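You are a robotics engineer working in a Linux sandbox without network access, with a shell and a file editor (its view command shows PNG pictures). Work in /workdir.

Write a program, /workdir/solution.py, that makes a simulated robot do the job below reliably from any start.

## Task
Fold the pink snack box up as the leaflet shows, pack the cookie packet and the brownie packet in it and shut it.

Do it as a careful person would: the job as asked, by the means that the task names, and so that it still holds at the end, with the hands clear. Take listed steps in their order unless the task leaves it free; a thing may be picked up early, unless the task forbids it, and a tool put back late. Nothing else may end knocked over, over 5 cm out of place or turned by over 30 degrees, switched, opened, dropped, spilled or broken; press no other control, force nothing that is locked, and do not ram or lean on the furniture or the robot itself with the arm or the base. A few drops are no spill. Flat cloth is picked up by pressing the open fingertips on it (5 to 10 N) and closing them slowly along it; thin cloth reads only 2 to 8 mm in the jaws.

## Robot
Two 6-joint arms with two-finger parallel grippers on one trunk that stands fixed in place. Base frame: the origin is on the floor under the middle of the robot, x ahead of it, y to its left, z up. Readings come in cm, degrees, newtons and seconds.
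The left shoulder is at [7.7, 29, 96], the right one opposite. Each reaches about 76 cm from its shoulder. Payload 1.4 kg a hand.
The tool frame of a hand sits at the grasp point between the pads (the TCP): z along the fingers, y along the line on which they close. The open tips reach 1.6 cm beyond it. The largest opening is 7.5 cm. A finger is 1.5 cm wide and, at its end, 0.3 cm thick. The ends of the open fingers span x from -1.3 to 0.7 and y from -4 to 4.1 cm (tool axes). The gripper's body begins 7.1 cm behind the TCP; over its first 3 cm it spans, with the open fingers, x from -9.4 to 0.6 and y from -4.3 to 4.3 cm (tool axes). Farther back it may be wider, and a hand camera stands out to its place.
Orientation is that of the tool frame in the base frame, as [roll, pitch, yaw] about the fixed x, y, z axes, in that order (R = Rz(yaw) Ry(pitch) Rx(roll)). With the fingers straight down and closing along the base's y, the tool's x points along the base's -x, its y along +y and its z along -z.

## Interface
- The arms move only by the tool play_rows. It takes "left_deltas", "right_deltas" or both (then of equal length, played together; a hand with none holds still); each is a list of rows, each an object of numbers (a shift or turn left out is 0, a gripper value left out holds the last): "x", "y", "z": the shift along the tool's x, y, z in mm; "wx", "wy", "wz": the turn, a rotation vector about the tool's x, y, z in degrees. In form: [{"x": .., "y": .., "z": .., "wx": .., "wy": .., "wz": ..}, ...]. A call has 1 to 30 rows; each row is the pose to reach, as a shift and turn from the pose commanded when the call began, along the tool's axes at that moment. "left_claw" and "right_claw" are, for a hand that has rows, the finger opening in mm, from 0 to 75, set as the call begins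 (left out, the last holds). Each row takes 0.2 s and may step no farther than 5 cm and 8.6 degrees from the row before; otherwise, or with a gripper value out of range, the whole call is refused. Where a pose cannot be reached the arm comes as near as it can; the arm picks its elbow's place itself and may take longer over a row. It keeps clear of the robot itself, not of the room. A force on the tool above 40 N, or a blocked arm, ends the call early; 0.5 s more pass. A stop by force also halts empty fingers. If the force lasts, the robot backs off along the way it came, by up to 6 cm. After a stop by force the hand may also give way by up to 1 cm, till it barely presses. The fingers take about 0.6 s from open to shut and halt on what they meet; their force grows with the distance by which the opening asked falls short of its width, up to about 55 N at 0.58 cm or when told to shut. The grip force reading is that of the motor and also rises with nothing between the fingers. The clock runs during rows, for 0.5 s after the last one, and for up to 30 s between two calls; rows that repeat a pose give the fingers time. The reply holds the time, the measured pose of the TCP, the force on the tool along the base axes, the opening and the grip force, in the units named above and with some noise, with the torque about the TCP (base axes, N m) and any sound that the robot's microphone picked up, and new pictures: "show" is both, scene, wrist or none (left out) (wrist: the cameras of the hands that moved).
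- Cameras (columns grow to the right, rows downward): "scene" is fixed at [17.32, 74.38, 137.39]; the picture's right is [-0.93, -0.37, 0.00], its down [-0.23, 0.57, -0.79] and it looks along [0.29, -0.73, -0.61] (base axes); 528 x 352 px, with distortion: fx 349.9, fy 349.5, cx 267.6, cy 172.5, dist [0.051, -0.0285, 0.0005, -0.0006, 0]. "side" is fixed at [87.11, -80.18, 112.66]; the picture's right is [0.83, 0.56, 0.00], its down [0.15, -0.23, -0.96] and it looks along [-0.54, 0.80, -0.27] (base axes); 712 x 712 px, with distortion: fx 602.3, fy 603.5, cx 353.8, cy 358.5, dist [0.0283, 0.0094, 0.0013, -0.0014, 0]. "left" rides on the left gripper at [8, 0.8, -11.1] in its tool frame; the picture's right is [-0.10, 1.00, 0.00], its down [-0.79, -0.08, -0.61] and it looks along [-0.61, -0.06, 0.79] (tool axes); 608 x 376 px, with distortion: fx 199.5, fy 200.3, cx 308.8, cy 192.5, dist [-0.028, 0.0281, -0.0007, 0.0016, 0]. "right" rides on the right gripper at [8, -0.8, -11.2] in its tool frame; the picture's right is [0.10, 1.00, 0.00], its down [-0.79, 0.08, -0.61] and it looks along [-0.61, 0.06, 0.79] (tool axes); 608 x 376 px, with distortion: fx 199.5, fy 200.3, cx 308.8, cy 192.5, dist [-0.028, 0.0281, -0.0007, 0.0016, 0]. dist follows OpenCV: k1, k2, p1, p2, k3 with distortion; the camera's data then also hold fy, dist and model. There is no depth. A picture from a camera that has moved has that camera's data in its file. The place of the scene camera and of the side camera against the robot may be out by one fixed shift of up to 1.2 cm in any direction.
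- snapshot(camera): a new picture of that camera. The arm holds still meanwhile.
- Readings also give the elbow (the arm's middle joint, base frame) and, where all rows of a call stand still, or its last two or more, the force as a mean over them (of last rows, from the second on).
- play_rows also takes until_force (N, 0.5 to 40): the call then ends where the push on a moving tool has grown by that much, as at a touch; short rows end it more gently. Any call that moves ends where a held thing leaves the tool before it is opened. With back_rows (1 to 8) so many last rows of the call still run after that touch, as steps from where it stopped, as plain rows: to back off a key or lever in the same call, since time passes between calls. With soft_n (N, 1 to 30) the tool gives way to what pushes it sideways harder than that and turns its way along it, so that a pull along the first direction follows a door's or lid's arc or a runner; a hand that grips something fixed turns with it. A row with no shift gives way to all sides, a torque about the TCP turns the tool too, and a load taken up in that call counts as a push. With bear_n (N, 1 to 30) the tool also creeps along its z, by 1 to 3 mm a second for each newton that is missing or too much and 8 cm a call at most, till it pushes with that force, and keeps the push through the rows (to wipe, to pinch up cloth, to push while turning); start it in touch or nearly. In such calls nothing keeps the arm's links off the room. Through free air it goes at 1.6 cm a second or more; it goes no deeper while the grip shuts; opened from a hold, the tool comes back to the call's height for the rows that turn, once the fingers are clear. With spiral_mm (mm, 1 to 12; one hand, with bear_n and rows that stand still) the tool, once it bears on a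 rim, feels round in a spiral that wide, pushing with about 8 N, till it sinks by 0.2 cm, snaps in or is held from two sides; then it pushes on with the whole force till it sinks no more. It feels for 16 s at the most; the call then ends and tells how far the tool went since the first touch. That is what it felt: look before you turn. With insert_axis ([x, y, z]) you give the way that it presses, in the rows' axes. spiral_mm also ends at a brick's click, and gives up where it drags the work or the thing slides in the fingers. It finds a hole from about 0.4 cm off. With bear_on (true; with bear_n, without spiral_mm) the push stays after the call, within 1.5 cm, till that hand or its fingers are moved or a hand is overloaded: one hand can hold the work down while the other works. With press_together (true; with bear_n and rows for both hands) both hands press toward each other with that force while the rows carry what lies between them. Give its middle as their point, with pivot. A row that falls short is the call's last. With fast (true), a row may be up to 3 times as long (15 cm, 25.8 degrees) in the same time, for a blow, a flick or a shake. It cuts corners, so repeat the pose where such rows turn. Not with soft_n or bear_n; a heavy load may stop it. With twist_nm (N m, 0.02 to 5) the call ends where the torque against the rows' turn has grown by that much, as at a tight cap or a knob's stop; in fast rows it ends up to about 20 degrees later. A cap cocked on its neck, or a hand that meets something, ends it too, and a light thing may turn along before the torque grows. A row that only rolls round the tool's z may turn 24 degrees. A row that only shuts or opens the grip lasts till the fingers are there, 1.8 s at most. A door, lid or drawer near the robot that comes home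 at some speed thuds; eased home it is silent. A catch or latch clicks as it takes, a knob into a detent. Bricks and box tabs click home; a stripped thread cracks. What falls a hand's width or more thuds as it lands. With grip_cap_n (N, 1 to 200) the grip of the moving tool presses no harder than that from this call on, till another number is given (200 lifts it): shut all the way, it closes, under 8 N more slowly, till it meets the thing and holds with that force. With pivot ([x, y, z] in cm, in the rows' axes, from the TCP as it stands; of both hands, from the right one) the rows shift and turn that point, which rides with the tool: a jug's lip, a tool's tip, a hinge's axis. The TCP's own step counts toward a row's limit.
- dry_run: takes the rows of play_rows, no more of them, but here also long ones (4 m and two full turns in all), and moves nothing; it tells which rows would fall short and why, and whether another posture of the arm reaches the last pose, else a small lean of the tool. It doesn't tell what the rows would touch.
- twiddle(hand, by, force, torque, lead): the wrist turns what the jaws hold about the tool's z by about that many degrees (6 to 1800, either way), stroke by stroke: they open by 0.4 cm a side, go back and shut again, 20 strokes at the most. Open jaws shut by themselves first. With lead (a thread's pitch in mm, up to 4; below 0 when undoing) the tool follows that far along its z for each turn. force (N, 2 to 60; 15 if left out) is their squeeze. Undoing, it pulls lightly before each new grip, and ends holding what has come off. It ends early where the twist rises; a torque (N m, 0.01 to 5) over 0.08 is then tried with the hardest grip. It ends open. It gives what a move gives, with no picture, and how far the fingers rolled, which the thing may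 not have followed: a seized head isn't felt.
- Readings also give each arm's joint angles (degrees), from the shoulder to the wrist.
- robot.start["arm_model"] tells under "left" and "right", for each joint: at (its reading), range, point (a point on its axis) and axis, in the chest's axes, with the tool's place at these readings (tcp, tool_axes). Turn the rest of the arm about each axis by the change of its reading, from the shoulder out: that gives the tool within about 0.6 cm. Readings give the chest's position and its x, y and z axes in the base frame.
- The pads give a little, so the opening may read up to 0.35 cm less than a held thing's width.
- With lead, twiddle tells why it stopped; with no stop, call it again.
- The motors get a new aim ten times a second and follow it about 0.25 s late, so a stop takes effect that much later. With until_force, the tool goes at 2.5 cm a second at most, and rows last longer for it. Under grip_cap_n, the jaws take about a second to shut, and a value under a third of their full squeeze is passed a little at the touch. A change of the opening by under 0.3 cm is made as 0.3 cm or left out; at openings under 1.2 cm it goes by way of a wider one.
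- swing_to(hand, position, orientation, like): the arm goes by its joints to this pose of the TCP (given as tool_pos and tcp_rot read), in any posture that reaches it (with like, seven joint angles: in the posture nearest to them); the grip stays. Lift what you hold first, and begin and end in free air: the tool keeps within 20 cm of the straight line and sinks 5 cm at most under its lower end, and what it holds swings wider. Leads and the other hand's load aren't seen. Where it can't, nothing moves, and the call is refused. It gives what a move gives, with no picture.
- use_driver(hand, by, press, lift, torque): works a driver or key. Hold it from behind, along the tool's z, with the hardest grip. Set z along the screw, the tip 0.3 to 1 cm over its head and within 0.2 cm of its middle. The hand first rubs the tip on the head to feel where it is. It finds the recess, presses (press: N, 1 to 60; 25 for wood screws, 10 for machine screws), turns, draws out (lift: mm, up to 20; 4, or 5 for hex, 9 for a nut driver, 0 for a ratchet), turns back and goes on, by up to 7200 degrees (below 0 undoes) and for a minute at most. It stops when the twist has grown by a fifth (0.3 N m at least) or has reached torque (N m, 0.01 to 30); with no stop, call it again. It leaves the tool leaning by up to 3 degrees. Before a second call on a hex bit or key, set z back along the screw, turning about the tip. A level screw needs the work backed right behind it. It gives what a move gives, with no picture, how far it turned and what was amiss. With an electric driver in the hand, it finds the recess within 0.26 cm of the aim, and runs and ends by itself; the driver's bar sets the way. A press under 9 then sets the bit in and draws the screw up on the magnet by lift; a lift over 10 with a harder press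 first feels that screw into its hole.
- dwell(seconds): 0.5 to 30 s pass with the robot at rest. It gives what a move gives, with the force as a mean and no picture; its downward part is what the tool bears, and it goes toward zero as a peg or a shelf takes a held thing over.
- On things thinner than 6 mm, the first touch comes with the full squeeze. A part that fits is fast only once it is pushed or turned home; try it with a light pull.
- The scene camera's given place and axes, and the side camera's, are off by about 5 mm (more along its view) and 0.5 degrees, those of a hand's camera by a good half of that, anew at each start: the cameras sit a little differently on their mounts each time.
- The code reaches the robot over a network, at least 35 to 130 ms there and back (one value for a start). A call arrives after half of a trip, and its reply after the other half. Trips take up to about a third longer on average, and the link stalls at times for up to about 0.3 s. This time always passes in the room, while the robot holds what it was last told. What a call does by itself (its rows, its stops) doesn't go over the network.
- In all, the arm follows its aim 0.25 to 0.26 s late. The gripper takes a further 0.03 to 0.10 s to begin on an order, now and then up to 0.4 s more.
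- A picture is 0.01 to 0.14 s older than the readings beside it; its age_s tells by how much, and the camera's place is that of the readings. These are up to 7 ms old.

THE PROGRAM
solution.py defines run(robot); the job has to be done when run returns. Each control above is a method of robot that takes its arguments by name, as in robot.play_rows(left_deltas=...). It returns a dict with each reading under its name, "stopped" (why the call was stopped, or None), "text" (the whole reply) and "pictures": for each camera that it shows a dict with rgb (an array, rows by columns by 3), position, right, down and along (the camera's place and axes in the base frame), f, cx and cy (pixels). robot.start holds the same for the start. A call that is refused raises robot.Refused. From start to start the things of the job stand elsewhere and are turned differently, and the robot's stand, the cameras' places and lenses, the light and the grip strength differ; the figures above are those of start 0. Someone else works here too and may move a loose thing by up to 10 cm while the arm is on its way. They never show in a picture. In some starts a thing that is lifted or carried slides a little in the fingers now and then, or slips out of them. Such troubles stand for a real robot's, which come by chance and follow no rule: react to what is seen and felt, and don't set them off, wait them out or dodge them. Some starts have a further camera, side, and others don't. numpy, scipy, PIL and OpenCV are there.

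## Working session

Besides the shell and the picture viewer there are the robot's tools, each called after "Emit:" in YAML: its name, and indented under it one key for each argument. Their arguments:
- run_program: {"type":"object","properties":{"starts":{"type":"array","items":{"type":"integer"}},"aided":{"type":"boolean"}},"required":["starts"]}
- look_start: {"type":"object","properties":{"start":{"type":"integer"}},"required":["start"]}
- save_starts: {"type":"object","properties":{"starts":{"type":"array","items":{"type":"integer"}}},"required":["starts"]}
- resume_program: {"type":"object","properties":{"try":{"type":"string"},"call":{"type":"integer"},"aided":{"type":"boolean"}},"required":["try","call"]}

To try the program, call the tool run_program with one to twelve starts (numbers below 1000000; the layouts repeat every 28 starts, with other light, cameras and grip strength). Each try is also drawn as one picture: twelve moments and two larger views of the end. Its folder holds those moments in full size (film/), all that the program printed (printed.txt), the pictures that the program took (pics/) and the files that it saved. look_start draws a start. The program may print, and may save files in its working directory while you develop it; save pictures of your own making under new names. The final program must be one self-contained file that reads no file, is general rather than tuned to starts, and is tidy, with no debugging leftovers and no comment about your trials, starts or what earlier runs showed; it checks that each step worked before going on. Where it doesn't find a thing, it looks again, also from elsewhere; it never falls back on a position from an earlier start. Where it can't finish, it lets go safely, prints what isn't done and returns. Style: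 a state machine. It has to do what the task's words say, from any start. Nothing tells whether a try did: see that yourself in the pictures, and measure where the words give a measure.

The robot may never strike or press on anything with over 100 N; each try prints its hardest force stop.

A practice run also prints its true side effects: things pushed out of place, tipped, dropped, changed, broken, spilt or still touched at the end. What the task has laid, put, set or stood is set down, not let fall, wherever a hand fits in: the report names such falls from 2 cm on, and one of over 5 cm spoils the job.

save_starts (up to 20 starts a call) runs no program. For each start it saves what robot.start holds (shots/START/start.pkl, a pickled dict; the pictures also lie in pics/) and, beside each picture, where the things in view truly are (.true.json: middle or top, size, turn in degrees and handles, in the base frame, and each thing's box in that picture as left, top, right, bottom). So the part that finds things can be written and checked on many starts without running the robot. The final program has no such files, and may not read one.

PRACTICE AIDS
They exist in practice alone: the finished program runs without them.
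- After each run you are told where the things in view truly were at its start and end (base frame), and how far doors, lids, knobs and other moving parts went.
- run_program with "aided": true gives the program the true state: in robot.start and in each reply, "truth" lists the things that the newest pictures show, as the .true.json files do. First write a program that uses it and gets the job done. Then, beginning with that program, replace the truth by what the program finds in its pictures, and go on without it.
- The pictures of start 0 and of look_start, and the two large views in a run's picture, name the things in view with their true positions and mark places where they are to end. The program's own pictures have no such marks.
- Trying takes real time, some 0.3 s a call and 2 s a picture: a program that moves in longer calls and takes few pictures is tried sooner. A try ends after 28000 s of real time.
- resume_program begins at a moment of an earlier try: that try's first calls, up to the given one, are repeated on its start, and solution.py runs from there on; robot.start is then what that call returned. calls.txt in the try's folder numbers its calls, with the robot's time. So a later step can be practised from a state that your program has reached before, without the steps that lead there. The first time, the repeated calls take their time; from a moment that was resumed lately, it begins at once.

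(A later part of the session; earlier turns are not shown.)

```bash
cd /workdir && cat src/arm.py src/model.py
```

```text
# ---------------------------------------------------------------- moving
STIFFNESS = np.array([80.0, 80.0, 80.0, 10.0, 10.0, 10.0]) * math.pi / 180    # N m per degree
FRICTION = np.array([0.3, 0.95, 0.85, 0.8, 0.72, 0.75])                       # degrees of lag
SWEEP = np.array([1.0, 1.0, 0.8, 0.5, 0.4, 0.25])                             # how far each joint carries the hand
TIP = np.array([0.0, 0.0, 1.6])
OTHER = {'left': 'right', 'right': 'left'}
SHELF_X, SHELF_Z = 16.7, 86.2
ROOM = np.r_[np.clip(0.16 * (1.2 - hand_balls(0.0)[:, 2]), 0, 1.8), [2.0] * 15]


def shelf_gaps(balls):
    """The gaps between an arm's balls and the beam that the arms stand on."""
    P = balls[:, :3]
    gaps = np.hypot(np.maximum(P[:, 0] - SHELF_X, 0), np.maximum(np.abs(P[:, 2] - SHELF_Z) - 5.3, 0)) - balls[:, 3]
    gaps[-5:] = np.inf
    return gaps


class Step:
    """A pose to pass through, with the force that the fingertips are to exert there."""

    def __init__(self, T, force=(0, 0, 0), at=TIP):
        self.T, self.force, self.at = T, np.array(force, float), np.array(at, float)

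    def moved(self, shift):
        return Step(pose(None, shift) @ self.T, self.force, self.at)

    def back(self, distance):
        return Step(self.T @ pose(None, (0, 0, -distance)), at=self.at)

    def pushing(self, force):
        return Step(self.T, force, self.at)

    def toward(self, other, s):
        at = other.at
        A, B = self.T @ pose(None, at), other.T @ pose(None, at)
        return Step(blend(A, B, s) @ pose(None, -at), self.force + s * (other.force - self.force), at)


def as_step(step):
    return step if isinstance(step, Step) else Step(step)


class Arm:
    """Turns true poses and forces into commands for a soft arm with joint friction."""

    def __init__(self, side, world, start):
        self.side, self.world = side, world
        self.command = read_pose(start, side)
        self.joints = solve_arm(side, self.command)[0]
        self.opening = start[side + '_gripper_width']
        self.way, self.learnt = np.zeros(6), np.zeros((2, 6))
        self.nudge, self.nudged_at = np.zeros(6), self.joints
        self.wanted = self.joints
        self.goal = Step(self.pose())
        self.in_step = False

    def ordered(self, step):
        """The joint angles that would be ordered for this step, and the reach that it leaves to spare."""
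        q, spare, _ = solve_arm(self.side, step.T)
        q = q - self.world.x[World.OFFSET[self.side]]
        return q + self.give(q, step) if step.force.any() else q, spare

    def strain(self, step):
        """0 for a step well within the arm's limits, over 3 for one beyond them."""
        q, spare = self.ordered(as_step(step))
        room = min((q - LIMITS[:, 0]).min(), (LIMITS[:, 1] - q).min(), (q[2] - 28) * 0.7, spare * 12)
        return (max(11 - room, 0) / 5) ** 2

    def local(self, joints):
        """The part of the last picture's correction that still holds at these joint angles."""
        fade = math.exp(-np.sum(((joints - self.nudged_at) / 40.0) ** 2))
        M = shifted(self.world.lens[self.side], self.world.x[World.MOUNT[self.side]])
        return shifted(M, self.nudge * fade) @ inv(M)

    def pose(self):
        return forward(self.side, self.joints + self.world.x[World.OFFSET[self.side]])[0] @ self.local(self.joints)

    def balls(self):
        return arm_balls(self.side, self.pose(), self.opening)

    def joints_for(self, T):
        offset = self.world.x[World.OFFSET[self.side]]
        q = solve_arm(self.side, T)[0] - offset
        return solve_arm(self.side, T @ inv(self.local(q)))[0] - offset

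    def give(self, q, step):
        T, J = forward(self.side, q)
        return J.T @ np.r_[step.force, np.cross(T[:3, :3] @ step.at / 100, step.force)] / STIFFNESS

    def lag(self, q):
        """How far each joint stays behind its command, by the way that it last went."""
        T = forward(self.side, q)[0]
        load = np.linalg.norm((apply(T, (-TOOL_OFF, 0, -LINK6)) - BASE[self.side])[:2]) - 30
        band = FRICTION + (0, 0.037 * load, 0, 0, 0, 0)
        up, down = band + self.learnt[0], self.learnt[1] - band
        return (up + down) / 2 + self.way * (up - down) / 2 - (0, 0.1 + 0.012 * load, 0, 0, 0, 0)

    def plan(self, steps):
        commands = []
        for step in steps:
            q = self.joints_for(step.T)
            self.way = np.clip(self.way + 10 * (q - self.wanted), -1, 1)
            self.wanted, self.goal = q, step
            aimed = np.clip(q + self.lag(q) + self.give(q, step), LIMITS[:, 0] + 0.5, LIMITS[:, 1] - 0.5)
            commands.append(forward(self.side, aimed)[0])
        return commands

    def rows(self, commands):
        back, rows = inv(self.command), []
        for T in commands:
            D = back @ T
            rows.append(dict(zip(('x', 'y', 'z', 'wx', 'wy', 'wz'), map(float, np.r_[D[:3, 3] * 10, turn_of(D[:3, :3])]))))
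        self.command = commands[-1]
        return rows

    def learn(self):
        """In free air, what is left between the wanted and the reached joint angles is friction."""
        error = self.wanted - self.joints
        self.learnt = np.clip(self.learnt + 0.8 * error * np.array([self.way > 0.8, self.way < -0.8]), -0.8, 0.8)

    def anchor(self):
        """Take the place that the hand has got to as the place that it was sent to."""
        self.goal = Step(self.pose(), self.goal.force, self.goal.at)
        self.wanted = self.joints_for(self.goal.T)

    def force(self):
        """The force that the fingertips exert, from how far the joints stand off their command."""
        T, J = forward(self.side, self.joints)
        off = solve_arm(self.side, self.command)[0] - self.joints - self.lag(self.joints)
        lever = T[:3, :3] @ self.goal.at / 100
        A = (J[:3] + np.cross(J[3:].T, lever).T).T / STIFFNESS[:, None]
        return np.linalg.lstsq(A, off, rcond=None)[0]


class Rig:
    """The robot's two arms and cameras, and what has been seen with them."""

    def __init__(self, robot):
        self.robot, self.reply = robot, robot.start
        self.world = World(robot.start)
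        self.arms = {s: Arm(s, self.world, robot.start) for s in BASE}
        self.things = np.zeros((0, 4))

    def take(self, reply):
        self.reply = reply
        for side, arm in self.arms.items():
            arm.joints = solve_arm(side, read_pose(reply, side))[0]
            arm.opening = reply[side + '_gripper_width']
        return reply

    def swing(self, side, T):
        arm = self.arms[side]
        q = arm.joints_for(T)
        C = forward(side, q)[0]
        angles = Rotation.from_matrix(C[:3, :3]).as_euler('xyz', degrees=True)
        self.take(self.robot.swing_to(hand=side, position=C[:3, 3].tolist(), orientation=angles.tolist()))
        arm.command, arm.goal, arm.wanted, arm.in_step = C, Step(T), arm.joints, True
        arm.way = np.clip((q - arm.joints) / FRICTION, -1, 1)

    def move(self, paths, speed=12.0, turn=30.0, claws=None, rest=1, **options):
        """Lead the hands through these steps together; speed in cm and turn in degrees a second."""
        claws = claws or {}
        paths = {s: [as_step(p) for p in (path if isinstance(path, list) else [path])]
                 for s, path in paths.items()}
        for side in claws:
            paths.setdefault(side, [self.arms[side].goal])
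        count = max(len(p) for p in paths.values())
        paths = {s: [self.arms[s].goal] + p + [p[-1]] * (count - len(p)) for s, p in paths.items()}
        shares = [max(max(np.linalg.norm(apply(p[i].T, TIP) - apply(p[i + 1].T, TIP)) / speed,
                          np.linalg.norm(turn_of(p[i].T[:3, :3].T @ p[i + 1].T[:3, :3])) / turn,
                          np.linalg.norm(p[i].force - p[i + 1].force) / 15, 1e-3) for p in paths.values()) / 0.2
                  for i in range(count)]
        ends = np.r_[0, np.cumsum(shares)]
        marks = np.interp(np.linspace(0, ends[-1], math.ceil(ends[-1]) + 1)[1:], ends, np.arange(count + 1))
        parts = [(min(int(m), count - 1), m - min(int(m), count - 1)) for m in marks] + [(count - 1, 1.0)] * rest
        commands = {s: self.arms[s].plan([p[i].toward(p[i + 1], k) for i, k in parts]) for s, p in paths.items()}
        return self.play(commands, claws, **options)

    def play(self, commands, claws, **options):
        dense = {s: [] for s in commands}
        for i in range(len(next(iter(commands.values())))):
            last = {s: dense[s][-1] if i else self.arms[s].command for s in commands}
            n = max(math.ceil(max(np.linalg.norm(last[s][:3, 3] - c[i][:3, 3]) / 4.8,
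                                  np.linalg.norm(turn_of(last[s][:3, :3].T @ c[i][:3, :3])) / 8.3, 0.1))
                    for s, c in commands.items())
            for s, c in commands.items():
                dense[s] += [blend(last[s], c[i], (k + 1) / n) for k in range(n)]
        for k in range(0, len(next(iter(dense.values()))), 30):
            call = {s + '_deltas': self.arms[s].rows(c[k:k + 30]) for s, c in dense.items()}
            call.update({s + '_claw': float(np.clip(w * 10, 0, 75)) for s, w in claws.items()})
            reply = self.take(self.robot.play_rows(**call, **options))
            if reply['stopped'] or 'out of reach' in reply['text']:
                for side in BASE if reply['stopped'] else commands:
                    arm = self.arms[side]
                    arm.command = forward(side, arm.joints + (0 if reply['stopped'] else arm.lag(arm.joints)))[0]
                    arm.wanted, arm.goal, arm.in_step = arm.joints, Step(arm.pose(), at=arm.goal.at), False
                return False
        return True

    def miss(self, side):
        arm = self.arms[side]
        return apply(arm.goal.T, arm.goal.at) - apply(arm.pose(), arm.goal.at)

    def settle(self, side, within=0.12, tries=3):
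        """In free air: correct the command until the fingertips are where they should be."""
        arm = self.arms[side]
        for _ in range(tries):
            arm.learn()
            if np.linalg.norm(self.miss(side)) < within:
                break
            error = arm.joints_for(arm.goal.T) - arm.joints
            arm.way = np.where(np.abs(error) > 0.12, np.sign(error), 0.7 * arm.way)
            self.play({side: arm.plan([arm.goal] * 2)}, {})

    def touch(self, side, step, way=-UP):
        """Go to this step and on along the way until the fingertips stop. Gives how far past it they got."""
        arm, reached = self.arms[side], []
        for depth in np.arange(0.45, 2.5, 0.45):
            self.move({side: step.moved(way * depth)}, speed=2.5)
            reached.append((apply(arm.pose(), step.at) - apply(step.T, step.at)) @ way)
            if len(reached) > 1 and reached[-1] - reached[-2] < 0.2:
                break
        arm.goal = step.moved(way * reached[-1])
        arm.wanted = arm.joints_for(arm.goal.T)
        return reached[-1]

    def gaps(self, side, step, opening, frames, other=None):
        """For each ball of the arm at this step, the gap to the card, the furniture and the other arm."""
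        step = as_step(step)
        balls = arm_balls(side, step.T, opening)
        if other is None:
            other = self.arms[OTHER[side]].balls()
        other = np.vstack([other, self.things])
        P, r = balls[:, :3], balls[:, 3]
        shelf = shelf_gaps(balls)
        if shelf.min() < 4 + np.linalg.norm(step.force) / 2:
            shelf = shelf_gaps(arm_balls(side, forward(side, self.arms[side].ordered(step)[0])[0], opening))
        near = (cdist(P, other[:, :3]) - other[:, 3]).min(1) - 1.0
        fixed = np.minimum(P[:, 2] - self.world.x[World.TABLE], near) - r
        return np.minimum(np.minimum(fixed, shelf), panel_gaps(frames, balls).min(0))

    def trouble(self, side, step, opening, frames, other=None):
        """How near this step comes to a collision or to the arm's limits; 0 where there is room."""
        lack = np.maximum(ROOM - self.gaps(side, step, opening, frames, other), 0)
        return float((lack ** 2).max() + 0.05 * (lack ** 2).sum()) + self.arms[side].strain(step)

    def route(self, side, T, opening):
        """Joint angles on a short way to this pose that keeps clear of everything."""
        arm, frames = self.arms[side], self.world.frames()
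        other = self.arms[OTHER[side]].balls()
        a, b = solve_arm(side, arm.goal.T)[0], solve_arm(side, T)[0]
        gaps = lambda q: self.gaps(side, forward(side, q)[0], opening, frames, other)
        ends = gaps(a), gaps(b)

        def lack(q):
            need = np.minimum(ends[0] + 0.06 * np.abs(q - a).max(), ends[1] + 0.06 * np.abs(q - b).max())
            return (np.minimum(need, 2.2) - 0.2 - gaps(q)).max()

        def dense(path):
            return [p + (q - p) * s for p, q in zip(path, path[1:])
                    for s in np.linspace(0, 1, int(np.abs((q - p) * SWEEP).max() / 2.5) + 2)[1:]]

        random, paths = np.random.default_rng(0), [[a, b]]
        for k in range(500):
            size = random.uniform(0.2, 1.5)
            shift = size * (random.normal(0, 1, 6) * (9, 6, 8, 14, 14, 10) - (0, 12, 0, 0, 0, 0))
            shares = [random.random()] if k % 2 else [0.3 * random.random(), 1 - 0.3 * random.random()]
            vias = [a + s * (b - a) + shift + size * random.normal(0, 4, 6) for s in shares]
            paths.append([a, *np.clip(vias, LIMITS[:, 0] + 3, LIMITS[:, 1] - 3), b])
        paths.sort(key=lambda path: np.linalg.norm(np.diff(path, axis=0) * SWEEP, axis=1).sum())
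        best, least = paths[0], np.inf
        for path in paths:
            points, worst = path[1:-1] + list(random.permutation(dense(path))), 0.0
            for q in points:
                worst = max(worst, lack(q))
                if worst >= least:
                    break
            else:
                best, least = path, worst
                if least <= 0:
                    break
        if least > 0: print('route', side, 'lack', round(least, 2))  #D
        return dense(best)

    def travel(self, side, goal, opening=None):
        """Bring the hand to this step through free air."""
        goal = as_step(goal)
        arm = self.arms[side]
        for _ in range(2):
            if not arm.in_step:
                self.swing(side, arm.goal.T)
            route = self.route(side, goal.T, max(opening or 0, arm.opening))
            path = [Step(forward(side, q)[0], at=goal.at) for q in route[:-1]] + [goal]
            if self.move({side: path}, speed=18, turn=40, claws=None if opening is None else {side: opening}):
                return True
        return False

    def balls(self):
        return np.vstack([arm.balls() for arm in self.arms.values()])

    def view(self, camera):
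        view = View(camera, self.robot.snapshot(camera=camera)['pictures'][camera])
        if camera in BASE:
            arm = self.arms[camera]
            view.joints = arm.joints = solve_arm(camera, view.given @ inv(self.world.lens[camera]))[0]
        view.balls = self.balls()
        return view

    def adopt(self, fit, views):
        self.world.accept(fit, views)
        for view in views:
            if view.name in BASE:
                self.arms[view.name].nudge, self.arms[view.name].nudged_at = view.nudge, view.joints

    def look(self, *cameras, otherwise=()):
        """Take pictures and fit the estimate to them, starting from it and from each of these other states."""
        views, world = [self.view(c) for c in cameras], self.world
        for view in views:
            if view.name in BASE:
                world.fit_tips(view, self.arms[view.name].opening)
        x, P, fits = world.x, world.P, []
        for state in (x, *otherwise):
            world.x, world.P = x.copy(), P.copy()
            world.suppose(state)
            fits.append(world.search(views))
        fit = max(fits, key=lambda fit: fit['score'])
        if fit['share'] < 0.7:
            world.x, world.P = fit['x'].copy(), P.copy()
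            world.loosen(1.5, 5)
            world.expect(8.0, **{n: world.angle(n) for n in HINGES if world.doubt(n) > 0.3})
            again = world.search(views)
            fit = again if again['score'] > fit['score'] + 8 else fit
        self.adopt(fit, views)
        return fit, views


# ---------------------------------------------------------------- the box
# Box frame: x along the long walls, y toward the lid, z up from the table; cm.
CARD = 0.26
HALF_X, HALF_Y, WALL = 8.83, 6.15, 5.33


def _mirror(points):
    return [(-x, y) for x, y in points[::-1]]


def _panels():
    """name: (parent, point on the crease, axis of the fold, outline on the flat blank)."""
    arc = [(math.cos(a), -11.48 + math.sin(a)) for a in np.radians([180, 135, 90, 45, 0])]
    tuck = [(7.33, 23.45), (7.33, 26.2), (6.8, 27.4), (5.6, 27.95)]
    P = {'base': (None, (0, 0), (1, 0), [(-8.83, -6.15), (8.83, -6.15), (8.83, 6.15), (-8.83, 6.15)]),
         'front': ('base', (0, -6.15), (-1, 0),
                   [(-8.5, -11.48)] + arc + [(8.5, -11.48), (8.5, -6.15), (-8.5, -6.15)]),
         'back': ('base', (0, 6.15), (1, 0), [(-8.5, 6.15), (8.5, 6.15), (8.5, 11.48), (-8.5, 11.48)]),
         'lid': ('back', (0, 11.48), (1, 0), [(-7.69, 11.48), (7.69, 11.48), (7.69, 23.45), (-7.69, 23.45)]),
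         'tuck': ('lid', (0, 23.45), (1, 0), tuck + _mirror(tuck))}
    ear = [(8.5, 6.5), (13.8, 6.5), (14.2, 6.9), (14.2, 9.7), (11.7, 11.08), (8.5, 11.3)]
    inner = [(14.81, -5.95), (19.9, -5.68), (19.9, -4.4), (20.17, -4.2), (20.17, -2.3), (19.9, -2.1)]
    wing = [(7.69, 11.7), (8.5, 11.8), (9.2, 12.2), (10.2, 13.27), (11.25, 14.85), (12.12, 16.75),
            (12.12, 21.25), (7.69, 22.8)]
    for s, sign in (('R', 1), ('L', -1)):
        for name, parent, x, outline in (
                ('ear_f', 'front', 8.5, [(a, -b) for a, b in ear[::-1]]),
                ('ear_b', 'back', 8.5, ear),
                ('outer', 'base', 8.83, [(8.83, -6.28), (14.14, -6.28), (14.14, 6.28), (8.83, 6.28)]),
                ('top', 'outer' + s, 14.14, [(14.14, -5.98), (14.81, -5.98), (14.81, 5.98), (14.14, 5.98)]),
                ('inner', 'top' + s, 14.81, inner + [(a, -b) for a, b in inner[::-1]]),
                ('wing', 'lid', 7.69, wing)):
            P[name + s] = (parent, (sign * x, 0), (0, -sign), outline if sign > 0 else _mirror(outline))
    return P


PANELS = _panels()
NAMES = list(PANELS)
HINGES = NAMES[1:]
PARENT = [-1] + [NAMES.index(PANELS[n][0]) for n in HINGES]
PIVOT = np.array([[*PANELS[n][1], CARD / 2] for n in NAMES])
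AXIS = np.array([[*PANELS[n][2], 0.0] for n in NAMES])
OUTLINE = [np.array(PANELS[n][3], float) for n in NAMES]
CARRIES = np.eye(len(NAMES), dtype=bool)
for _k in range(1, len(NAMES)):
    CARRIES[:, _k] |= CARRIES[:, PARENT[_k]]


def panel_frames(B, angles):
    """For each panel, the map from the flat blank to where the panel is."""
    frames = [B]
    for k in range(1, len(NAMES)):
        R = rot(AXIS[k], angles[k - 1])
        frames.append(frames[PARENT[k]] @ pose(R, PIVOT[k] - R @ PIVOT[k]))
    return np.array(frames)


def fold_state(**angles):
    return np.array([float(angles.get(n, angles.get(n[:-1], 0.0))) for n in HINGES])


def inside(outline, P):
    a, b = outline, np.roll(outline, -1, 0)
    x, y = P[:, :1], P[:, 1:2]
    crosses = (a[:, 1] > y) != (b[:, 1] > y)
    at = a[:, 0] + (y - a[:, 1]) * (b[:, 0] - a[:, 0]) / (b[:, 1] - a[:, 1] + 1e-12)
    return (crosses & (x < at)).sum(1) % 2 == 1


def _edge_points(spacing=0.45):
    """Points on the panels' rims: panel, place, outward normal, and the panel joined there (-1: cut edge)."""
    rows = []
    slots = [np.array([(x - 0.22, y - 1.2), (x - 0.22, y + 1.2), (x + 0.22, y + 1.2), (x + 0.22, y - 1.2)])
             for x in (-8.13, 8.13) for y in (-3.25, 3.25)]
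    for k, outline in list(enumerate(OUTLINE)) + [(0, s) for s in slots]:
        for a, b in zip(outline, np.roll(outline, -1, 0)):
            length = np.linalg.norm(b - a)
            if length < 0.9:
                continue
            n = np.array([b[1] - a[1], a[0] - b[0]]) / length
            for s in np.linspace(0.3, length - 0.3, max(2, int(length / spacing))):
                p = a + (b - a) * s / length
                joined = [j for j in range(len(NAMES)) if (PARENT[j] == k or PARENT[k] == j)
                          and inside(OUTLINE[j], (p + 0.05 * n)[None])[0]]
                near = any(inside(OUTLINE[j], (p + 0.3 * n)[None])[0] for j in range(len(NAMES)) if j != k)
                if joined and PARENT[k] == joined[0]:
                    continue
                rows.append([k, *p, CARD / 2, *n, 0, joined[0] if joined else -1, near, not any(outline is o for o in OUTLINE)])
    rows = np.array(rows, float)
    return rows[:, 0].astype(int), rows[:, 1:4], rows[:, 4:7], rows[:, 7].astype(int), rows[:, 9] > 0


RIM_PANEL, RIM_POINT, RIM_NORMAL, RIM_JOINED, RIM_SLOT = _edge_points()


def first_hit(frames, eye, targets):
    """Along the rays from the eye through the targets: the first panel met, and at what share of the way."""
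    share = np.full(len(targets), np.inf)
    panel = np.full(len(targets), -1)
    for k, F in enumerate(frames):
        e = (eye - F[:3, 3]) @ F[:3, :3]
        d = (targets - eye) @ F[:3, :3]
        for z in (0.0, CARD):
            s = (z - e[2]) / np.where(np.abs(d[:, 2]) < 1e-9, 1e-9, d[:, 2])
            P = e[:2] + d[:, :2] * s[:, None]
            i = np.nonzero((s > 0) & (s < share) & (P > OUTLINE[k].min(0)).all(1) & (P < OUTLINE[k].max(0)).all(1))[0]
            i = i[inside(OUTLINE[k], P[i])]
            share[i], panel[i] = s[i], k
    return panel, share


def _fences():
    """For each panel, the lines (normal, offset) of its convex hull, padded to one length."""
    fences = []
    for outline in OUTLINE:
        a = cv2.convexHull(outline.astype(np.float32))[:, 0].astype(float)
        n = (np.roll(a, -1, 0) - a)[:, ::-1] * (1, -1)
        n *= np.sign(((a - a.mean(0)) * n).sum(1))[:, None] / np.linalg.norm(n, axis=1, keepdims=True)
        fences.append(np.resize(np.c_[n, -(a * n).sum(1)], (12, 3)))
    return np.array(fences)


FENCES = _fences()


def panel_gaps(frames, balls):
    """The gap between each panel and each ball."""
    P = (balls[None, :, :3] - frames[:, None, :3, 3]) @ frames[:, :3, :3]
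    beside = (P[..., :2] @ FENCES[..., :2].transpose(0, 2, 1) + FENCES[:, None, :, 2]).max(-1)
    return np.hypot(np.maximum(beside, 0), P[..., 2] - CARD / 2) - CARD / 2 - balls[:, 3]


# ---------------------------------------------------------------- the hand
FINGER_BALLS = 48


@functools.lru_cache(None)
def hand_balls(opening):
    """Balls (x, y, z, radius in the tool frame) that cover the fingers, the gripper and its camera."""
    balls = []
    for sign in (-1, 1):
        for z, xs, r in ((1.4, (0.4, -0.4), 0.22), (0.7, (0.45, -0.2, -0.8), 0.25), (0.0, (0.5, -0.4, -1.2), 0.28),
                         (-0.8, (0.55, -0.5, -1.6), 0.38), (-1.8, (0.5, -0.8, -2.0), 0.6),
                         (-3.0, (0.3, -1.2, -2.6), 0.85), (-4.4, (0.1, -1.8, -3.7), 1.15),
                         (-5.8, (0.0, -2.5, -5.0, -7.5), 1.2)):
            balls += [(x, sign * (opening / 2 + r), z, r) for x in xs]
    balls += [(x, y, -7.9, 1.6) for x in (-0.6, -3.1, -5.7, -8.2) for y in (-3.3, -1.1, 1.1, 3.3)]
    balls += [(-4.4, 0, z, 3.4) for z in (-11, -14, -16.7)]
    balls += [(x, 0, -11.5, 0.8) for x in (0.5, 2.5, 4.5, 6.3)] + [(8.2, 0, -11.4, 1.7)]
    return np.array(balls)


def arm_balls(side, T, opening):
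    """The hand's balls and those of the arm's links, in the base frame."""
    hand = hand_balls(round(float(opening), 1))
    S, E, P, W = solve_arm(side, T)[2]
    links = [(*(W + (P - W) * s), 3.8) for s in (0.5, 1.0)]
    links += [(*(P + (E - P) * s), 3.8) for s in np.linspace(0.15, 1, 7)]
    links += [(*(E + (S - E) * s), 4.5) for s in np.linspace(0.15, 1, 6)]
    return np.vstack([np.c_[apply(T, hand[:, :3]), hand[:, 3]], links])
```

```bash
cd /workdir && cat src/see.py src/devv.py src/dev.py
```

```text
# ---------------------------------------------------------------- seeing
class View:
    """One picture with its lens, and the images that edges are sought in."""

    def __init__(self, name, picture):
        self.name, self.rgb = name, np.ascontiguousarray(picture['rgb'][..., :3])
        self.f = np.array([picture['f'], picture.get('fy', picture['f'])])
        self.c = np.array([picture['cx'], picture['cy']])
        self.dist = np.array(picture.get('dist', np.zeros(5)), float)
        axes = np.column_stack([picture['right'], picture['down'], picture['along']])
        self.given = pose(Rotation.from_matrix(axes).as_matrix(), picture['position'])
        self.size = np.array(self.rgb.shape[1::-1])
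        im = cv2.GaussianBlur(self.rgb.astype(np.float32), (0, 0), 0.7)
        self.red = im[..., 0] - im[..., 1]
        self.light = np.log(im[..., 0] + im[..., 1] + im[..., 2] + 15)
        self.pink = pink_mask(im).astype(np.float32)
        self.nudge = np.zeros(6)
        self.joints = None
        self.balls = np.zeros((0, 4))

    def project(self, T, X):
        P = (X - T[:3, 3]) @ T[:3, :3]
        z = np.maximum(P[..., 2], 0.2)
        x, y = P[..., 0] / z, P[..., 1] / z
        k1, k2, p1, p2, k3 = self.dist
        r = np.minimum(x * x + y * y, 4.0)
        s = 1 + r * (k1 + r * (k2 + r * k3))
        u = np.stack([x * s + 2 * p1 * x * y + p2 * (r + 2 * x * x), y * s + p1 * (r + 2 * y * y) + 2 * p2 * x * y], -1)
        return np.where(P[..., 2:] > 0.2, u * self.f + self.c, -1e4)

    def slopes(self, T, X):
        """How the pixels move with the points: n x 2 x 3."""
        u = self.project(T, X)
        return np.stack([(self.project(T, X + 0.01 * e) - u) * 100 for e in np.eye(3)], -1)

    def rays(self, T, pixels):
        K = np.array([[self.f[0], 0, self.c[0]], [0, self.f[1], self.c[1]], [0, 0, 1]])
        x = cv2.undistortPoints(np.asarray(pixels, float).reshape(-1, 1, 2), K, self.dist).reshape(-1, 2)
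        return np.c_[x, np.ones(len(x))] @ T[:3, :3].T

    def within(self, u, margin=3):
        return ((u > margin) & (u < self.size - 1 - margin)).all(-1)

    def fingertip(self, near):
        """The pixel of a dark fingertip that stands out clearly against the card near this one, or None."""
        corner = np.round(near).astype(int) - (14, 14)
        patch = self.rgb[corner[1]:corner[1] + 30, corner[0]:corner[0] + 29, 0].astype(np.float32)
        dark, bright = np.percentile(patch, (3, 80))
        mask = cv2.resize(patch, None, fx=4, fy=4, interpolation=cv2.INTER_CUBIC) < (dark + bright) / 2
        labels = cv2.connectedComponents(mask.astype(np.uint8))[1]
        label = np.bincount(labels[-12, 36:80], minlength=2)[1:].argmax() + 1
        ys, xs = np.nonzero(labels == label)
        if bright < 2 * dark or len(ys) < 300 or not 12 < ys.min() < 90:
            return None
        top, wedge = ys < ys.min() + 8, ys < ys.min() + 20
        tip = corner + (np.array([xs[top].mean(), ys.min()]) + 0.5) / 4 - 0.5
        around = sample(self.pink, (tip + np.array([(-5, 0), (-3, -3), (0, -4), (3, -3), (5, 0)]))[None])
        return tip if np.ptp(xs[top]) < 28 and np.ptp(xs[wedge]) < 44 and around.min() > 0.5 else None

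    def top_view(self, T, image, xs, ys, z):
        X = np.stack(np.broadcast_arrays(xs[:, None], ys[None, :], z), -1)
        u = self.project(T, X).astype(np.float32)
        return cv2.remap(image, u[..., 0], u[..., 1], cv2.INTER_LINEAR), self.within(u, 1), X


def hidden(balls, eye, X):
    """Which points lie behind these balls."""
    d, c = X - eye, balls[:, :3] - eye
    length = np.linalg.norm(d, axis=1, keepdims=True)
    along = (d / length) @ c.T
    across = (c * c).sum(1) - along ** 2
    reach = balls[:, 3] * 1.15 + 0.25
    return ((along > 3.0) & (along < length + 0.5 * reach) & (across < reach ** 2)).any(1)


def sample(image, u):
    u = np.clip(u, -5, 5000).astype(np.float32)
    return cv2.remap(image, u[..., 0], u[..., 1], cv2.INTER_LINEAR, borderMode=cv2.BORDER_REPLICATE)


def pink_mask(im):
    r, g, b = im[..., 0] + 1, im[..., 1] + 1, im[..., 2] + 1
    return (r > 70) & (g < 0.88 * r) & (g > 0.42 * r) & (b > 0.85 * g) & (b < 1.03 * r)


def shifted(T, x):
    return T @ pose(from_turn(x[:3]), x[3:6])


# Points on the panels' rims as a view shows them. gap: the table lies behind; band: width of the cut edge in pixels.
Rim = collections.namedtuple('Rim', 'point panel pixel normal gap band weight')


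class World:
    """What is known of the box and of the cameras' and joints' errors, as one Gaussian estimate."""
    OFFSET = {'left': slice(0, 6), 'right': slice(6, 12)}
    MOUNT = {'left': slice(12, 18), 'right': slice(18, 24), 'scene': slice(24, 30), 'side': slice(30, 36)}
    TABLE, PLACE, TIP, FOLD = 36, slice(37, 40), slice(40, 43), slice(43, 43 + len(HINGES))
    SIZE = 43 + len(HINGES)
    NUDGE = np.array([0.3, 0.3, 0.3, 0.15, 0.15, 0.15])

    def __init__(self, start):
        self.x = np.zeros(self.SIZE)
        self.x[self.TABLE] = 76.0
        spread = ([1.5, 1.5, 2, 3, 3, 3] * 2 + [0.4, 0.4, 0.4, 0.25, 0.25, 0.25] * 2 + [0.5, 0.5, 0.5, 0.8, 0.8, 1.0] * 2
                  + [0.5, 50, 50, 90, 0.01, 0.01, 0.01] + [0.01] * len(HINGES))
        self.P = np.diag(np.square(spread))
        self.lens = {s: inv(read_pose(start, s)) @ View(s, start['pictures'][s]).given for s in BASE}

    def box(self, x=None):
        x = self.x if x is None else x
        (px, py, yaw), (a, b, lift) = x[self.PLACE], x[self.TIP]
        return pose(rot(UP, yaw) @ from_turn([a, b, 0]), [px, py, x[self.TABLE] + lift])

    def frames(self, x=None):
        x = self.x if x is None else x
        return panel_frames(self.box(x), x[self.FOLD])

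    def index(self, name):
        return self.FOLD.start + HINGES.index(name)

    def angle(self, name):
        return float(self.x[self.index(name)])

    def doubt(self, name):
        return math.sqrt(self.P[self.index(name), self.index(name)])

    def forget(self, i, value, spread):
        self.x[i] = value
        self.P[i, :] = self.P[:, i] = 0
        self.P[i, i] = spread ** 2

    def expect(self, spread=10.0, **angles):
        for name, value in angles.items():
            self.forget(self.index(name), value, spread)

    def suppose(self, x, toward=None):
        """Take this state of the box, which may also lie some way toward another."""
        self.x[self.PLACE.start:] = x[self.PLACE.start:]
        if toward is not None:
            self.P = self.P + np.outer(toward - x, toward - x)

    def level(self):
        """The box stands flat on the table."""
        for i in range(self.TIP.start, self.TIP.stop):
            self.forget(i, 0, 0.01)

    def loosen(self, shift=0.5, turn=2.0, tip=0.0):
        i = np.arange(self.PLACE.start, self.TIP.stop)
        self.P[i, i] += np.square([shift, shift, turn, tip, tip, tip / 6])

    def camera(self, view, x=None, nudge=None):
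        x = self.x if x is None else x
        T = view.given
        if view.name in BASE:
            T = forward(view.name, view.joints + x[self.OFFSET[view.name]])[0] @ self.lens[view.name]
        return shifted(shifted(T, x[self.MOUNT[view.name]]), view.nudge if nudge is None else nudge)

    def rim(self, view, T, frames, angles):
        """The rim points that this view should show."""
        eye, F = T[:3, 3], frames[RIM_PANEL]
        X = np.einsum('nij,nj->ni', F[:, :3, :3], RIM_POINT) + F[:, :3, 3]
        N, Z = np.einsum('nij,nj->ni', F[:, :3, :3], RIM_NORMAL), F[:, :3, 2]
        along, depth = np.cross(Z, N), np.linalg.norm(X - eye, axis=1, keepdims=True)
        sight = (X - eye) / depth
        facing = (Z * sight).sum(1)
        out = np.cross(along, sight) * np.sign(facing)[:, None]
        spread = np.linalg.norm(out, axis=1, keepdims=True)
        out /= np.maximum(spread, 1e-6)
        crease = RIM_JOINED >= 0
        behind = (np.einsum('nij,nj->ni', frames[RIM_JOINED][:, :3, :3], RIM_NORMAL) * out).sum(1) < 0
        outline = np.where(crease, behind & (np.abs(angles[RIM_JOINED - 1]) > 25), True)
        to_face = np.where(crease[:, None], out, -Z * np.sign(facing)[:, None]) * CARD / 2
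        pixel = depth / view.f[0] * np.maximum(sight @ T[:3, 2], 0.3)[:, None] ** 1.5
        band = np.maximum(-2 * (to_face * out).sum(1), 0) / pixel[:, 0]
        keep = view.within(view.project(T, X)) & (spread[:, 0] > 0.3) & outline & ((np.abs(facing) > 0.08) | (band > 1.2))
        i = np.nonzero(keep)[0]
        i = i[~hidden(view.balls, eye, X[i])]
        face, step = X[i] + to_face[i], out[i] * pixel[i]
        near = 1 - 0.45 / np.maximum(np.abs(facing[i]), 0.3) / depth[i, 0]
        free = first_hit(frames, eye, face - 0.5 * step)[1] > near
        backed = first_hit(frames, eye, face - 2.5 * step)[0] >= 0
        beyond, far = first_hit(frames, eye, face + (2.5 + band[i, None]) * step)
        gap = (beyond < 0) | (RIM_SLOT[i] & (beyond == 0))
        free &= backed & (gap | ((far - 1) * depth[i, 0] > 0.7))
        i, gap = i[free], gap[free]
        band = np.where(gap | (band[i] < 1.2), 0, band[i])
        X = X[i] + to_face[i] * (band == 0)[:, None]
        u = view.project(T, X)
        t = view.project(T, X + 0.05 * along[i]) - u
        length = np.linalg.norm(t, axis=1)
        n = np.c_[t[:, 1], -t[:, 0]] / length[:, None]
        n *= np.sign(((view.project(T, X + 0.05 * out[i]) - u) * n).sum(1))[:, None]
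        sure = gap | (band > 0)
        return Rim(X, RIM_PANEL[i], u, n, gap, band, np.minimum(1.0, length * 9 / 5) * np.where(sure, 1.0, 0.4))

    @staticmethod
    def seek(view, rim, reach):
        """Along each normal, the offset of the likeliest edge within its reach, and whether there is one."""
        most = int(np.ceil(reach.max())) + 3
        s = np.arange(-most, most + 0.1, 0.5)
        n = rim.normal[:, None]
        Q = rim.pixel[:, None] + n * s[None, :, None]
        t, aside = n[..., ::-1] * (-1.3, 1.3), n * (rim.band[:, None, None] / 2 + 1.2)
        smooth = lambda im, Q: (sample(im, Q) + sample(im, Q + t) + sample(im, Q - t)) / 3
        red, light = smooth(view.red, Q), smooth(view.light, Q)
        pink = sample(view.pink, Q) * view.within(Q, 1)
        s, middle = s[5:-5], Q[:, 5:-5]
        level = np.maximum(red[:, :-10], 25)
        cut = (red[:, 3:-7] - red[:, 7:-3]) / level * (red[:, 10:] < 0.6 * level) * view.within(Q[:, 10:], 1)
        shade = np.abs(light[:, 3:-7] - light[:, 7:-3]) * pink[:, 10:]
        strength = np.where(rim.gap[:, None], cut / 0.22, shade / 0.035) * pink[:, :-10]
        sides = np.minimum(smooth(view.red, middle - aside), smooth(view.red, middle + aside))
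        strength = np.where(rim.band[:, None] > 0, (sides - red[:, 5:-5]) / np.maximum(sides, 20) / 0.18, strength)
        score = np.minimum(strength, 2.0 + 0.1 * strength) * np.exp(-0.7 * (s / reach[:, None]) ** 2)
        peak = np.zeros_like(strength, bool)
        peak[:, 1:-1] = (strength[:, 1:-1] >= strength[:, :-2]) & (strength[:, 1:-1] > strength[:, 2:])
        score *= peak & (np.abs(s) <= reach[:, None]) & (strength > 1)
        k = np.clip(score.argmax(1), 1, len(s) - 2)
        i = np.arange(len(k))
        a, b, c = strength[i, k - 1], strength[i, k], strength[i, k + 1]
        return s[k] + 0.5 * np.clip(0.5 * (a - c) / np.minimum(a - 2 * b + c, -1e-6), -0.5, 0.5), score[i, k] > 0

    def jacobian(self, view, x, nudge, X, panel, frames):
        """How points on the panels move, as the camera sees it, with the estimate and the view's own nudge."""
        J = np.zeros((len(X), 3, self.SIZE + 6))
        T, B = self.camera(view, x, nudge), frames[0]
        own = list(range(self.SIZE)[self.MOUNT[view.name]]) + list(range(self.SIZE, self.SIZE + 6))
        if view.name in BASE:
            own += list(range(self.SIZE)[self.OFFSET[view.name]])
        for j in own:
            y = np.r_[x, nudge]
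            y[j] += 0.01
            J[:, :, j] = (apply(T @ inv(self.camera(view, y[:-6], y[-6:])), X) - X) * 100
        for j in range(self.TABLE, self.FOLD.start):
            y = x.copy()
            y[j] += 0.01
            J[:, :, j] = (apply(self.box(y) @ inv(B), X) - X) * 100
        for k in range(1, len(NAMES)):
            moved = CARRIES[k, panel]
            axis, pivot = frames[k][:3, :3] @ AXIS[k], apply(frames[k], PIVOT[k])
            J[moved, :, self.FOLD.start + k - 1] = np.cross(axis, X[moved] - pivot) * math.pi / 180
        return J

    def fit(self, views, rounds=9, guess=None):
        """Bring the estimate to the edges in these views. Gives it, its covariance and how well it agrees."""
        m = self.SIZE
        mean = np.r_[self.x, np.zeros(6 * len(views))]
        P = np.zeros((len(mean),) * 2)
        P[:m, :m] = self.P
        P[m:, m:] = np.diag(np.concatenate([(self.NUDGE * (1 if v.name in BASE else 0.05)) ** 2 for v in views]))
        prior, y, C = np.linalg.inv(P), mean.copy(), P
        if guess is not None:
            y[:m] = guess
        for turn in range(rounds):
            H, g = prior.copy(), prior @ (mean - y)
            frames = self.frames(y[:m])
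            seen, agreed = np.zeros(len(NAMES)), np.zeros(len(NAMES))
            for k, view in enumerate(views):
                cols = np.r_[:m, m + 6 * k:m + 6 * k + 6]
                T = self.camera(view, y[:m], y[cols[-6:]])
                rim = self.rim(view, T, frames, y[self.FOLD])
                if len(rim.point) < 3:
                    continue
                J = self.jacobian(view, y[:m], y[cols[-6:]], rim.point, rim.panel, frames)
                J = np.einsum('ni,nij,njk->nk', rim.normal, view.slopes(T, rim.point), J)
                spread = np.sqrt(np.maximum(((J @ P[np.ix_(cols, cols)]) * J).sum(1), 0))
                reach = np.clip(2.5 * np.minimum(spread, 14) * 0.62 ** turn, 2.5, 35)
                d, found = self.seek(view, rim, reach)
                w = found * rim.weight / np.maximum(1.0, reach / 3) ** 2 / (1 + (d / np.maximum(0.9, reach / 2.5)) ** 2)
                H[np.ix_(cols, cols)] += J.T @ (J * w[:, None])
                g[cols] += J.T @ (w * d)
                np.add.at(seen, rim.panel, rim.weight)
                np.add.at(agreed, rim.panel, rim.weight * found * (np.abs(d) < 1.6))
            C = np.linalg.inv(H)
            y = y + C @ g
        return {'x': y[:m], 'P': (C[:m, :m] + C[:m, :m].T) / 2, 'nudges': y[m:].reshape(-1, 6), 'seen': seen,
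                'agreed': agreed, 'share': agreed.sum() / max(seen.sum(), 1.0)}

    def agreement(self, views, nudges, x):
        """How many more of the rim points show where this estimate has them than don't."""
        frames, score = self.frames(x), 0.0
        for view, nudge in zip(views, nudges):
            rim = self.rim(view, self.camera(view, x, nudge), frames, x[self.FOLD])
            if len(rim.point):
                d, found = self.seek(view, rim, np.full(len(rim.point), 4.0))
                score += (rim.weight * (1.5 * found * np.exp(-(d / 3) ** 2) - 0.5)).sum()
        return score

    def search(self, views):
        """A fit, for which each fold that is in doubt is also tried at angles far from the expected one."""
        fit = self.fit(views)
        for name in [n for n in HINGES if self.doubt(n) > 3.5]:
            i, x, scores = self.index(name), fit['x'].copy(), {}
            for x[i] in np.arange(max(self.x[i] - 6 * self.doubt(name), -4), self.x[i] + 6 * self.doubt(name), 3.0):
                scores[x[i]] = self.agreement(views, fit['nudges'], x)
            best = max(scores, key=scores.get)
            if abs(best - fit['x'][i]) > 3 and scores[best] > self.agreement(views, fit['nudges'], fit['x']) + 2:
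                self.forget(i, best, 3.5)
                fit = self.fit(views)
        fit['score'] = self.agreement(views, fit['nudges'], fit['x'])
        return fit

    def accept(self, fit, views):
        self.x, self.P = fit['x'], fit['P']
        for view, nudge in zip(views, fit['nudges']):
            view.nudge = nudge

    def fit_tips(self, view, opening):
        """Correct a hand camera's mount by where its own fingertips show against the card."""
        side, count = view.name, 0
        cols = np.arange(self.SIZE)[self.MOUNT[side]]
        for sign in ((-1, 1) if opening > 1 else (0,)):
            X = np.array([[0.72, sign * (opening / 2 + 0.14), 1.6]])
            at = lambda m: view.project(shifted(self.lens[side], m), X)[0]
            u = at(self.x[cols])
            found = view.fingertip(u)
            if found is None:
                continue
            J = np.zeros((2, self.SIZE))
            J[:, cols] = np.array([(at(self.x[cols] + 0.01 * e) - u) * 100 for e in np.eye(6)]).T
            weight = np.linalg.inv(J @ self.P @ J.T + np.eye(2) * 0.5 ** 2)
            if (found - u) @ weight @ (found - u) > 12:
                continue
            K = self.P @ J.T @ weight
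            self.x = self.x + K @ (found - u)
            self.P = self.P - K @ J @ self.P
            count += 1
        return count
def overlay(W, view, scale=2, x=None):
    T = W.camera(view, x); fr = W.frames(x); im = cv2.resize(view.rgb, None, fx=scale, fy=scale, interpolation=cv2.INTER_CUBIC)
    rim = W.rim(view, T, fr, (W.x if x is None else x)[W.FOLD])
    if len(rim.point):
        d, found = W.seek(view, rim, np.full(len(rim.point), 3.0))
        for a, g_, b_, f, dd in zip(rim.pixel, rim.gap, rim.band, found, d):
            cv2.circle(im, tuple(int(v) for v in (a+0.5)*scale), 2 if scale > 1 else 1, ((0,255,0) if g_ else (0,0,255) if b_ else (0,255,255)) if f and abs(dd) < 1.6 else ((255,0,0) if g_ or b_ else (255,160,0)), -1)
    return im
import pickle, os, builtins, glob, json
from PIL import Image
np.set_printoptions(precision=2, suppress=True, linewidth=160)
REAL = 'runs' in os.getcwd()
_out = open('out.txt', 'w') if REAL else None
def print(*a, **k):
    builtins.print(*a, file=_out, flush=True)
TRUE = {'front wall':'front','back wall':'back','right front ear':'ear_fR','left front ear':'ear_fL','right back ear':'ear_bR','left back ear':'ear_bL','right outer wall':'outerR','left outer wall':'outerL','right wall top':'topR','left wall top':'topL','right inner wall':'innerR','left inner wall':'innerL','lid':'lid','right lid wing':'wingR','left lid wing':'wingL','tuck flap':'tuck'}
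def truth_of(rep):
    out = {}
    for t in rep.get('truth') or []:
        n = t['name']
        out['box' if n == 'pink snack box' else TRUE.get(n[15:], n)] = t
    return out
SHORT = lambda k: k.replace('ear_', 'e').replace('outer', 'o').replace('inner', 'i').replace('top', 't').replace('wing', 'w').replace('front', 'F').replace('back', 'B')
_last = {}
def tline(rep, full=False):
    t = truth_of(rep); b = t.get('box'); now = {SHORT(k): round(t[k]['now']) for k in HINGES if k in t}
    if b: now['box'] = f"{b['centre'][0]},{b['centre'][1]},{b['yaw']:.0f}" + (f",t{b['tilt']},z{b['centre'][2]}" if b['tilt'] else '')
    out = ' '.join(f'{k}={v}' for k, v in now.items() if (v != 0 if full else v != _last.get(k, 0)))
    _last.update(now); return out
class Spy:
    def __init__(s, robot): s.robot = robot; s.start = robot.start; s.log = [dict(robot.start, call='start', n=0)]; s.n = 0; s.rig = None
    def __getattr__(s, name):
        if name.startswith('__'): raise AttributeError(name)
        def f(**k):
            r = getattr(s.robot, name)(**k); s.n += 1
            e = dict(r, call=name, n=s.n, wall=time.time())
            if s.rig:
                e['cmd'] = {h: a.command.copy() for h, a in s.rig.arms.items()}; e['x'] = s.rig.world.x.copy(); e['P'] = s.rig.world.P.astype('f4') if name == 'snapshot' else None
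                if name == 'snapshot': e['balls'] = s.rig.balls()
            s.log.append(e)
            if r.get('stopped'): print(s.n, 'STOP', r['stopped'])
            for l in r['text'].split('\n'):
                if ('sound' in l or 'heard' in l or 'click' in l or 'thud' in l or 'short' in l) : print(s.n, '  >>', l[:150])
            return r
        return f
def brief(g, h, tag='', at=None):
    if not REAL: return
    a = g.arms[h]; B = g.world.box(); at = a.goal.at if at is None else at; f = lambda v, n: ','.join(f'{x:.{n}f}' for x in v)
    print(g.robot.n, tag, h[0], f(apply(inv(B) @ a.pose(), at), 1), 'F', f(B[:3, :3].T @ a.force(), 0), 'w', round(a.opening, 2), tline(g.reply))
def use_truth(g, spread=2.0):
    for k, t in truth_of(g.reply).items():
        if k in HINGES: g.world.expect(spread if abs(t['now']) > 0.5 else 0.3, **{k: t['now']})
def report(g, fit, views, tag=''):
    if not REAL: return
    W = g.world; t = truth_of(g.robot.log[-1]); b = t.get('box')
    for v in views: Image.fromarray(overlay(W, v, 1)).save(f'o{g.robot.n:03d}_{v.name}.jpg', quality=90)
    err = ' '.join(f"{SHORT(k)}={W.angle(k):.0f}" + (f"/{t[k]['now']:.0f}" if k in t else '') for k in HINGES if W.doubt(k) > 0.4 and (abs(W.angle(k) - t[k]['now']) > 2.5 if k in t else abs(W.angle(k)) > 3))
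    x = W.x[W.PLACE]
    print(g.robot.n, 'look', tag, '+'.join(v.name[0] for v in views), f"{fit['share']:.2f} n{fit['seen'].sum():.0f}", (f"d {x[0]-b['centre'][0]:.1f},{x[1]-b['centre'][1]:.1f},{(x[2]-b['yaw']+180)%360-180:.1f}" if b else f'{x}'), err, f'tip {W.x[40]:.0f}/{b["tilt"] if b else 0}' if W.x[40] > 1 else '')
def explain(j, side, cost, poses, other):
    import sys
    tr = [j.rig.trouble(side, T, w, F, other) for T, w, F in poses]; n = int(np.argmax(tr)); T, w, F = poses[n]; who = sys._getframe(1)
    while who.f_code.co_name in ('choose', 'plan_push', 'pusher'): who = who.f_back
    if max(tr) < (0.7 if REAL else float(os.environ.get('TR', 0.7))) or (who.f_code.co_name in ('plan_ear', 'place_blank') and cost > 3.9): return
    gaps = j.rig.gaps(side, T, w, F, other); i = np.maximum(ROOM - gaps, 0).argmax(); S_ = T; T = as_step(T).T; b = arm_balls(side, T, w); pg = panel_gaps(F, b)[:, i]
    what = NAMES[pg.argmin()] if pg.min() < gaps[i] + 0.01 else 'table' if b[i, 2] - b[i, 3] - j.world.x[36] < gaps[i] + 0.01 else 'shelf' if b[i, 0] < 25 else 'other'
    print(' plan', who.f_code.co_name, side[0], f'cost {cost:.1f} worst {n}/{len(poses)} {tr[n]:.1f} strain {j.rig.arms[side].strain(S_):.1f} ball {i} gap {gaps[i]:.1f} {what}', solve_arm(side, T)[0].round().astype(int))
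def shot(g, *cams, tag=''):
    fit, views = g.look(*cams); report(g, fit, views, tag); return fit
def down(p, yaw=0, tilt=0, head=None):
    R = rot(UP, yaw) @ np.diag([-1.0, 1, -1]); a = math.radians(yaw if head is None else head)
    return pose(rot([math.sin(a), -math.cos(a), 0], tilt) @ R, p)
def dev_begin(g):
    W = g.world; b = truth_of(g.reply)['box']
    for i, v in zip(range(37, 40), (*b['centre'][:2], b['yaw'])): W.forget(i, v, 0.4)
    for h in BASE: g.swing(h, g.arms[h].pose())
    c = np.array(b['centre'])
    for h, sg in (('right', -1), ('left', 1)):
        hd = math.degrees(math.atan2(c[1]-sg*30, c[0]-6)); dist = math.hypot(c[1]-sg*30, c[0]-6); t0 = np.clip((dist-38)*2, 8, 45)
        if h == 'right': g.move({'left': down((28, 46, 97))}, speed=20)
        for k, (yaw, z, w) in enumerate(((0, 12, 7.5), (55, 9, 0), (-55, 9, 7.5))):
            T = down(c + (0, 0, z), hd+yaw, t0, hd); T[:3, 3] += -T[:3, 0]*[3, 3, 0]
            while slack(h, T) < 5: T[:2, 3] -= (cos(hd), sin(hd))
            g.move({h: T}, speed=20, turn=40, claws={h: w}); g.look(h, *(['scene'] if (h, k) == ('right', 0) else []))
        if h == 'right': g.move({'right': down((30, -22, 95), 30, 10)}, speed=20, turn=40)
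def start_no():
    return int(re.findall(r'start(\d+)', os.getcwd())[-1]) if REAL else int(os.environ.get('ST', 21))
import re
VAR = lambda: start_no() // 28
def key_of(rep): return f"{start_no()}_{rep['time']:.1f}_{rep['left_tool_pos'][0]:.1f}_{rep['right_tool_pos'][1]:.1f}"
def run(robot):
    s = Spy(robot); state = 'begin'
    if robot.start['time'] <= 1: job = Job(s)
    else:
        found = []
        for f in glob.glob(f'/workdir/runs/*start{start_no()}*/ck_*.key'):
            k = json.load(open(f)); found.append((abs(k['time'] - robot.start['time']) + sum(np.abs(np.subtract(k[n], robot.start[n])).sum() for n in ('left_tool_pos', 'right_tool_pos')), f))
        d, f = min(found); print('resume', f, round(d, 2))
        state, s.n, job = pickle.load(open(f[:-4] + '.pkl', 'rb')); job = thaw(job); job.rig.robot = s; job.rig.take(robot.start)
        state = RESUME_AS or state
    s.rig = g = job.rig
    try:
        count = 0
        while state and state != STOP_AT and count < 60:
            state = getattr(job, state)(); count += 1
            if 'time' not in s.log[-1]: g.take(s.dwell(seconds=0.5))
            last = s.log[-1]; print(f"== {s.n} t{last['time']:.0f} ->", state, tline(last, True) if REAL else '')
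            if REAL:
                g.robot = None; reply, g.reply = g.reply, None
                pickle.dump((state, s.n, freeze(job)), open(f'ck_{s.n:03d}_{state}.pkl', 'wb')); g.robot, g.reply = s, reply
                json.dump({'time': last['time'], **{n: list(map(float, last[n])) for n in ('left_tool_pos', 'right_tool_pos')}}, open(f'ck_{s.n:03d}_{state}.key', 'w'))
    except Exception:
        import traceback; print(traceback.format_exc())
    finally:
        if REAL: pickle.dump(s.log, open('log.pkl', 'wb'))
def freeze(o, memo=None):
    memo = {} if memo is None else memo
    if type(o).__name__ in ('Job', 'Rig', 'Arm', 'World', 'Step'):
        if id(o) not in memo:
            memo[id(o)] = d = {'__class': type(o).__name__}; d.update({k: freeze(v, memo) for k, v in o.__dict__.items()})
        return memo[id(o)]
    return {k: freeze(v, memo) for k, v in o.items()} if isinstance(o, dict) else o
def thaw(d, memo=None):
    memo = {} if memo is None else memo
    if isinstance(d, dict) and '__class' in d:
        if id(d) not in memo:
            memo[id(d)] = o = object.__new__(globals()[d['__class']]); o.__dict__.update({k: thaw(v, memo) for k, v in d.items() if k != '__class'})
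        return memo[id(d)]
    return {k: thaw(v, memo) for k, v in d.items()} if isinstance(d, dict) else d
STOP_AT = RESUME_AS = None
```

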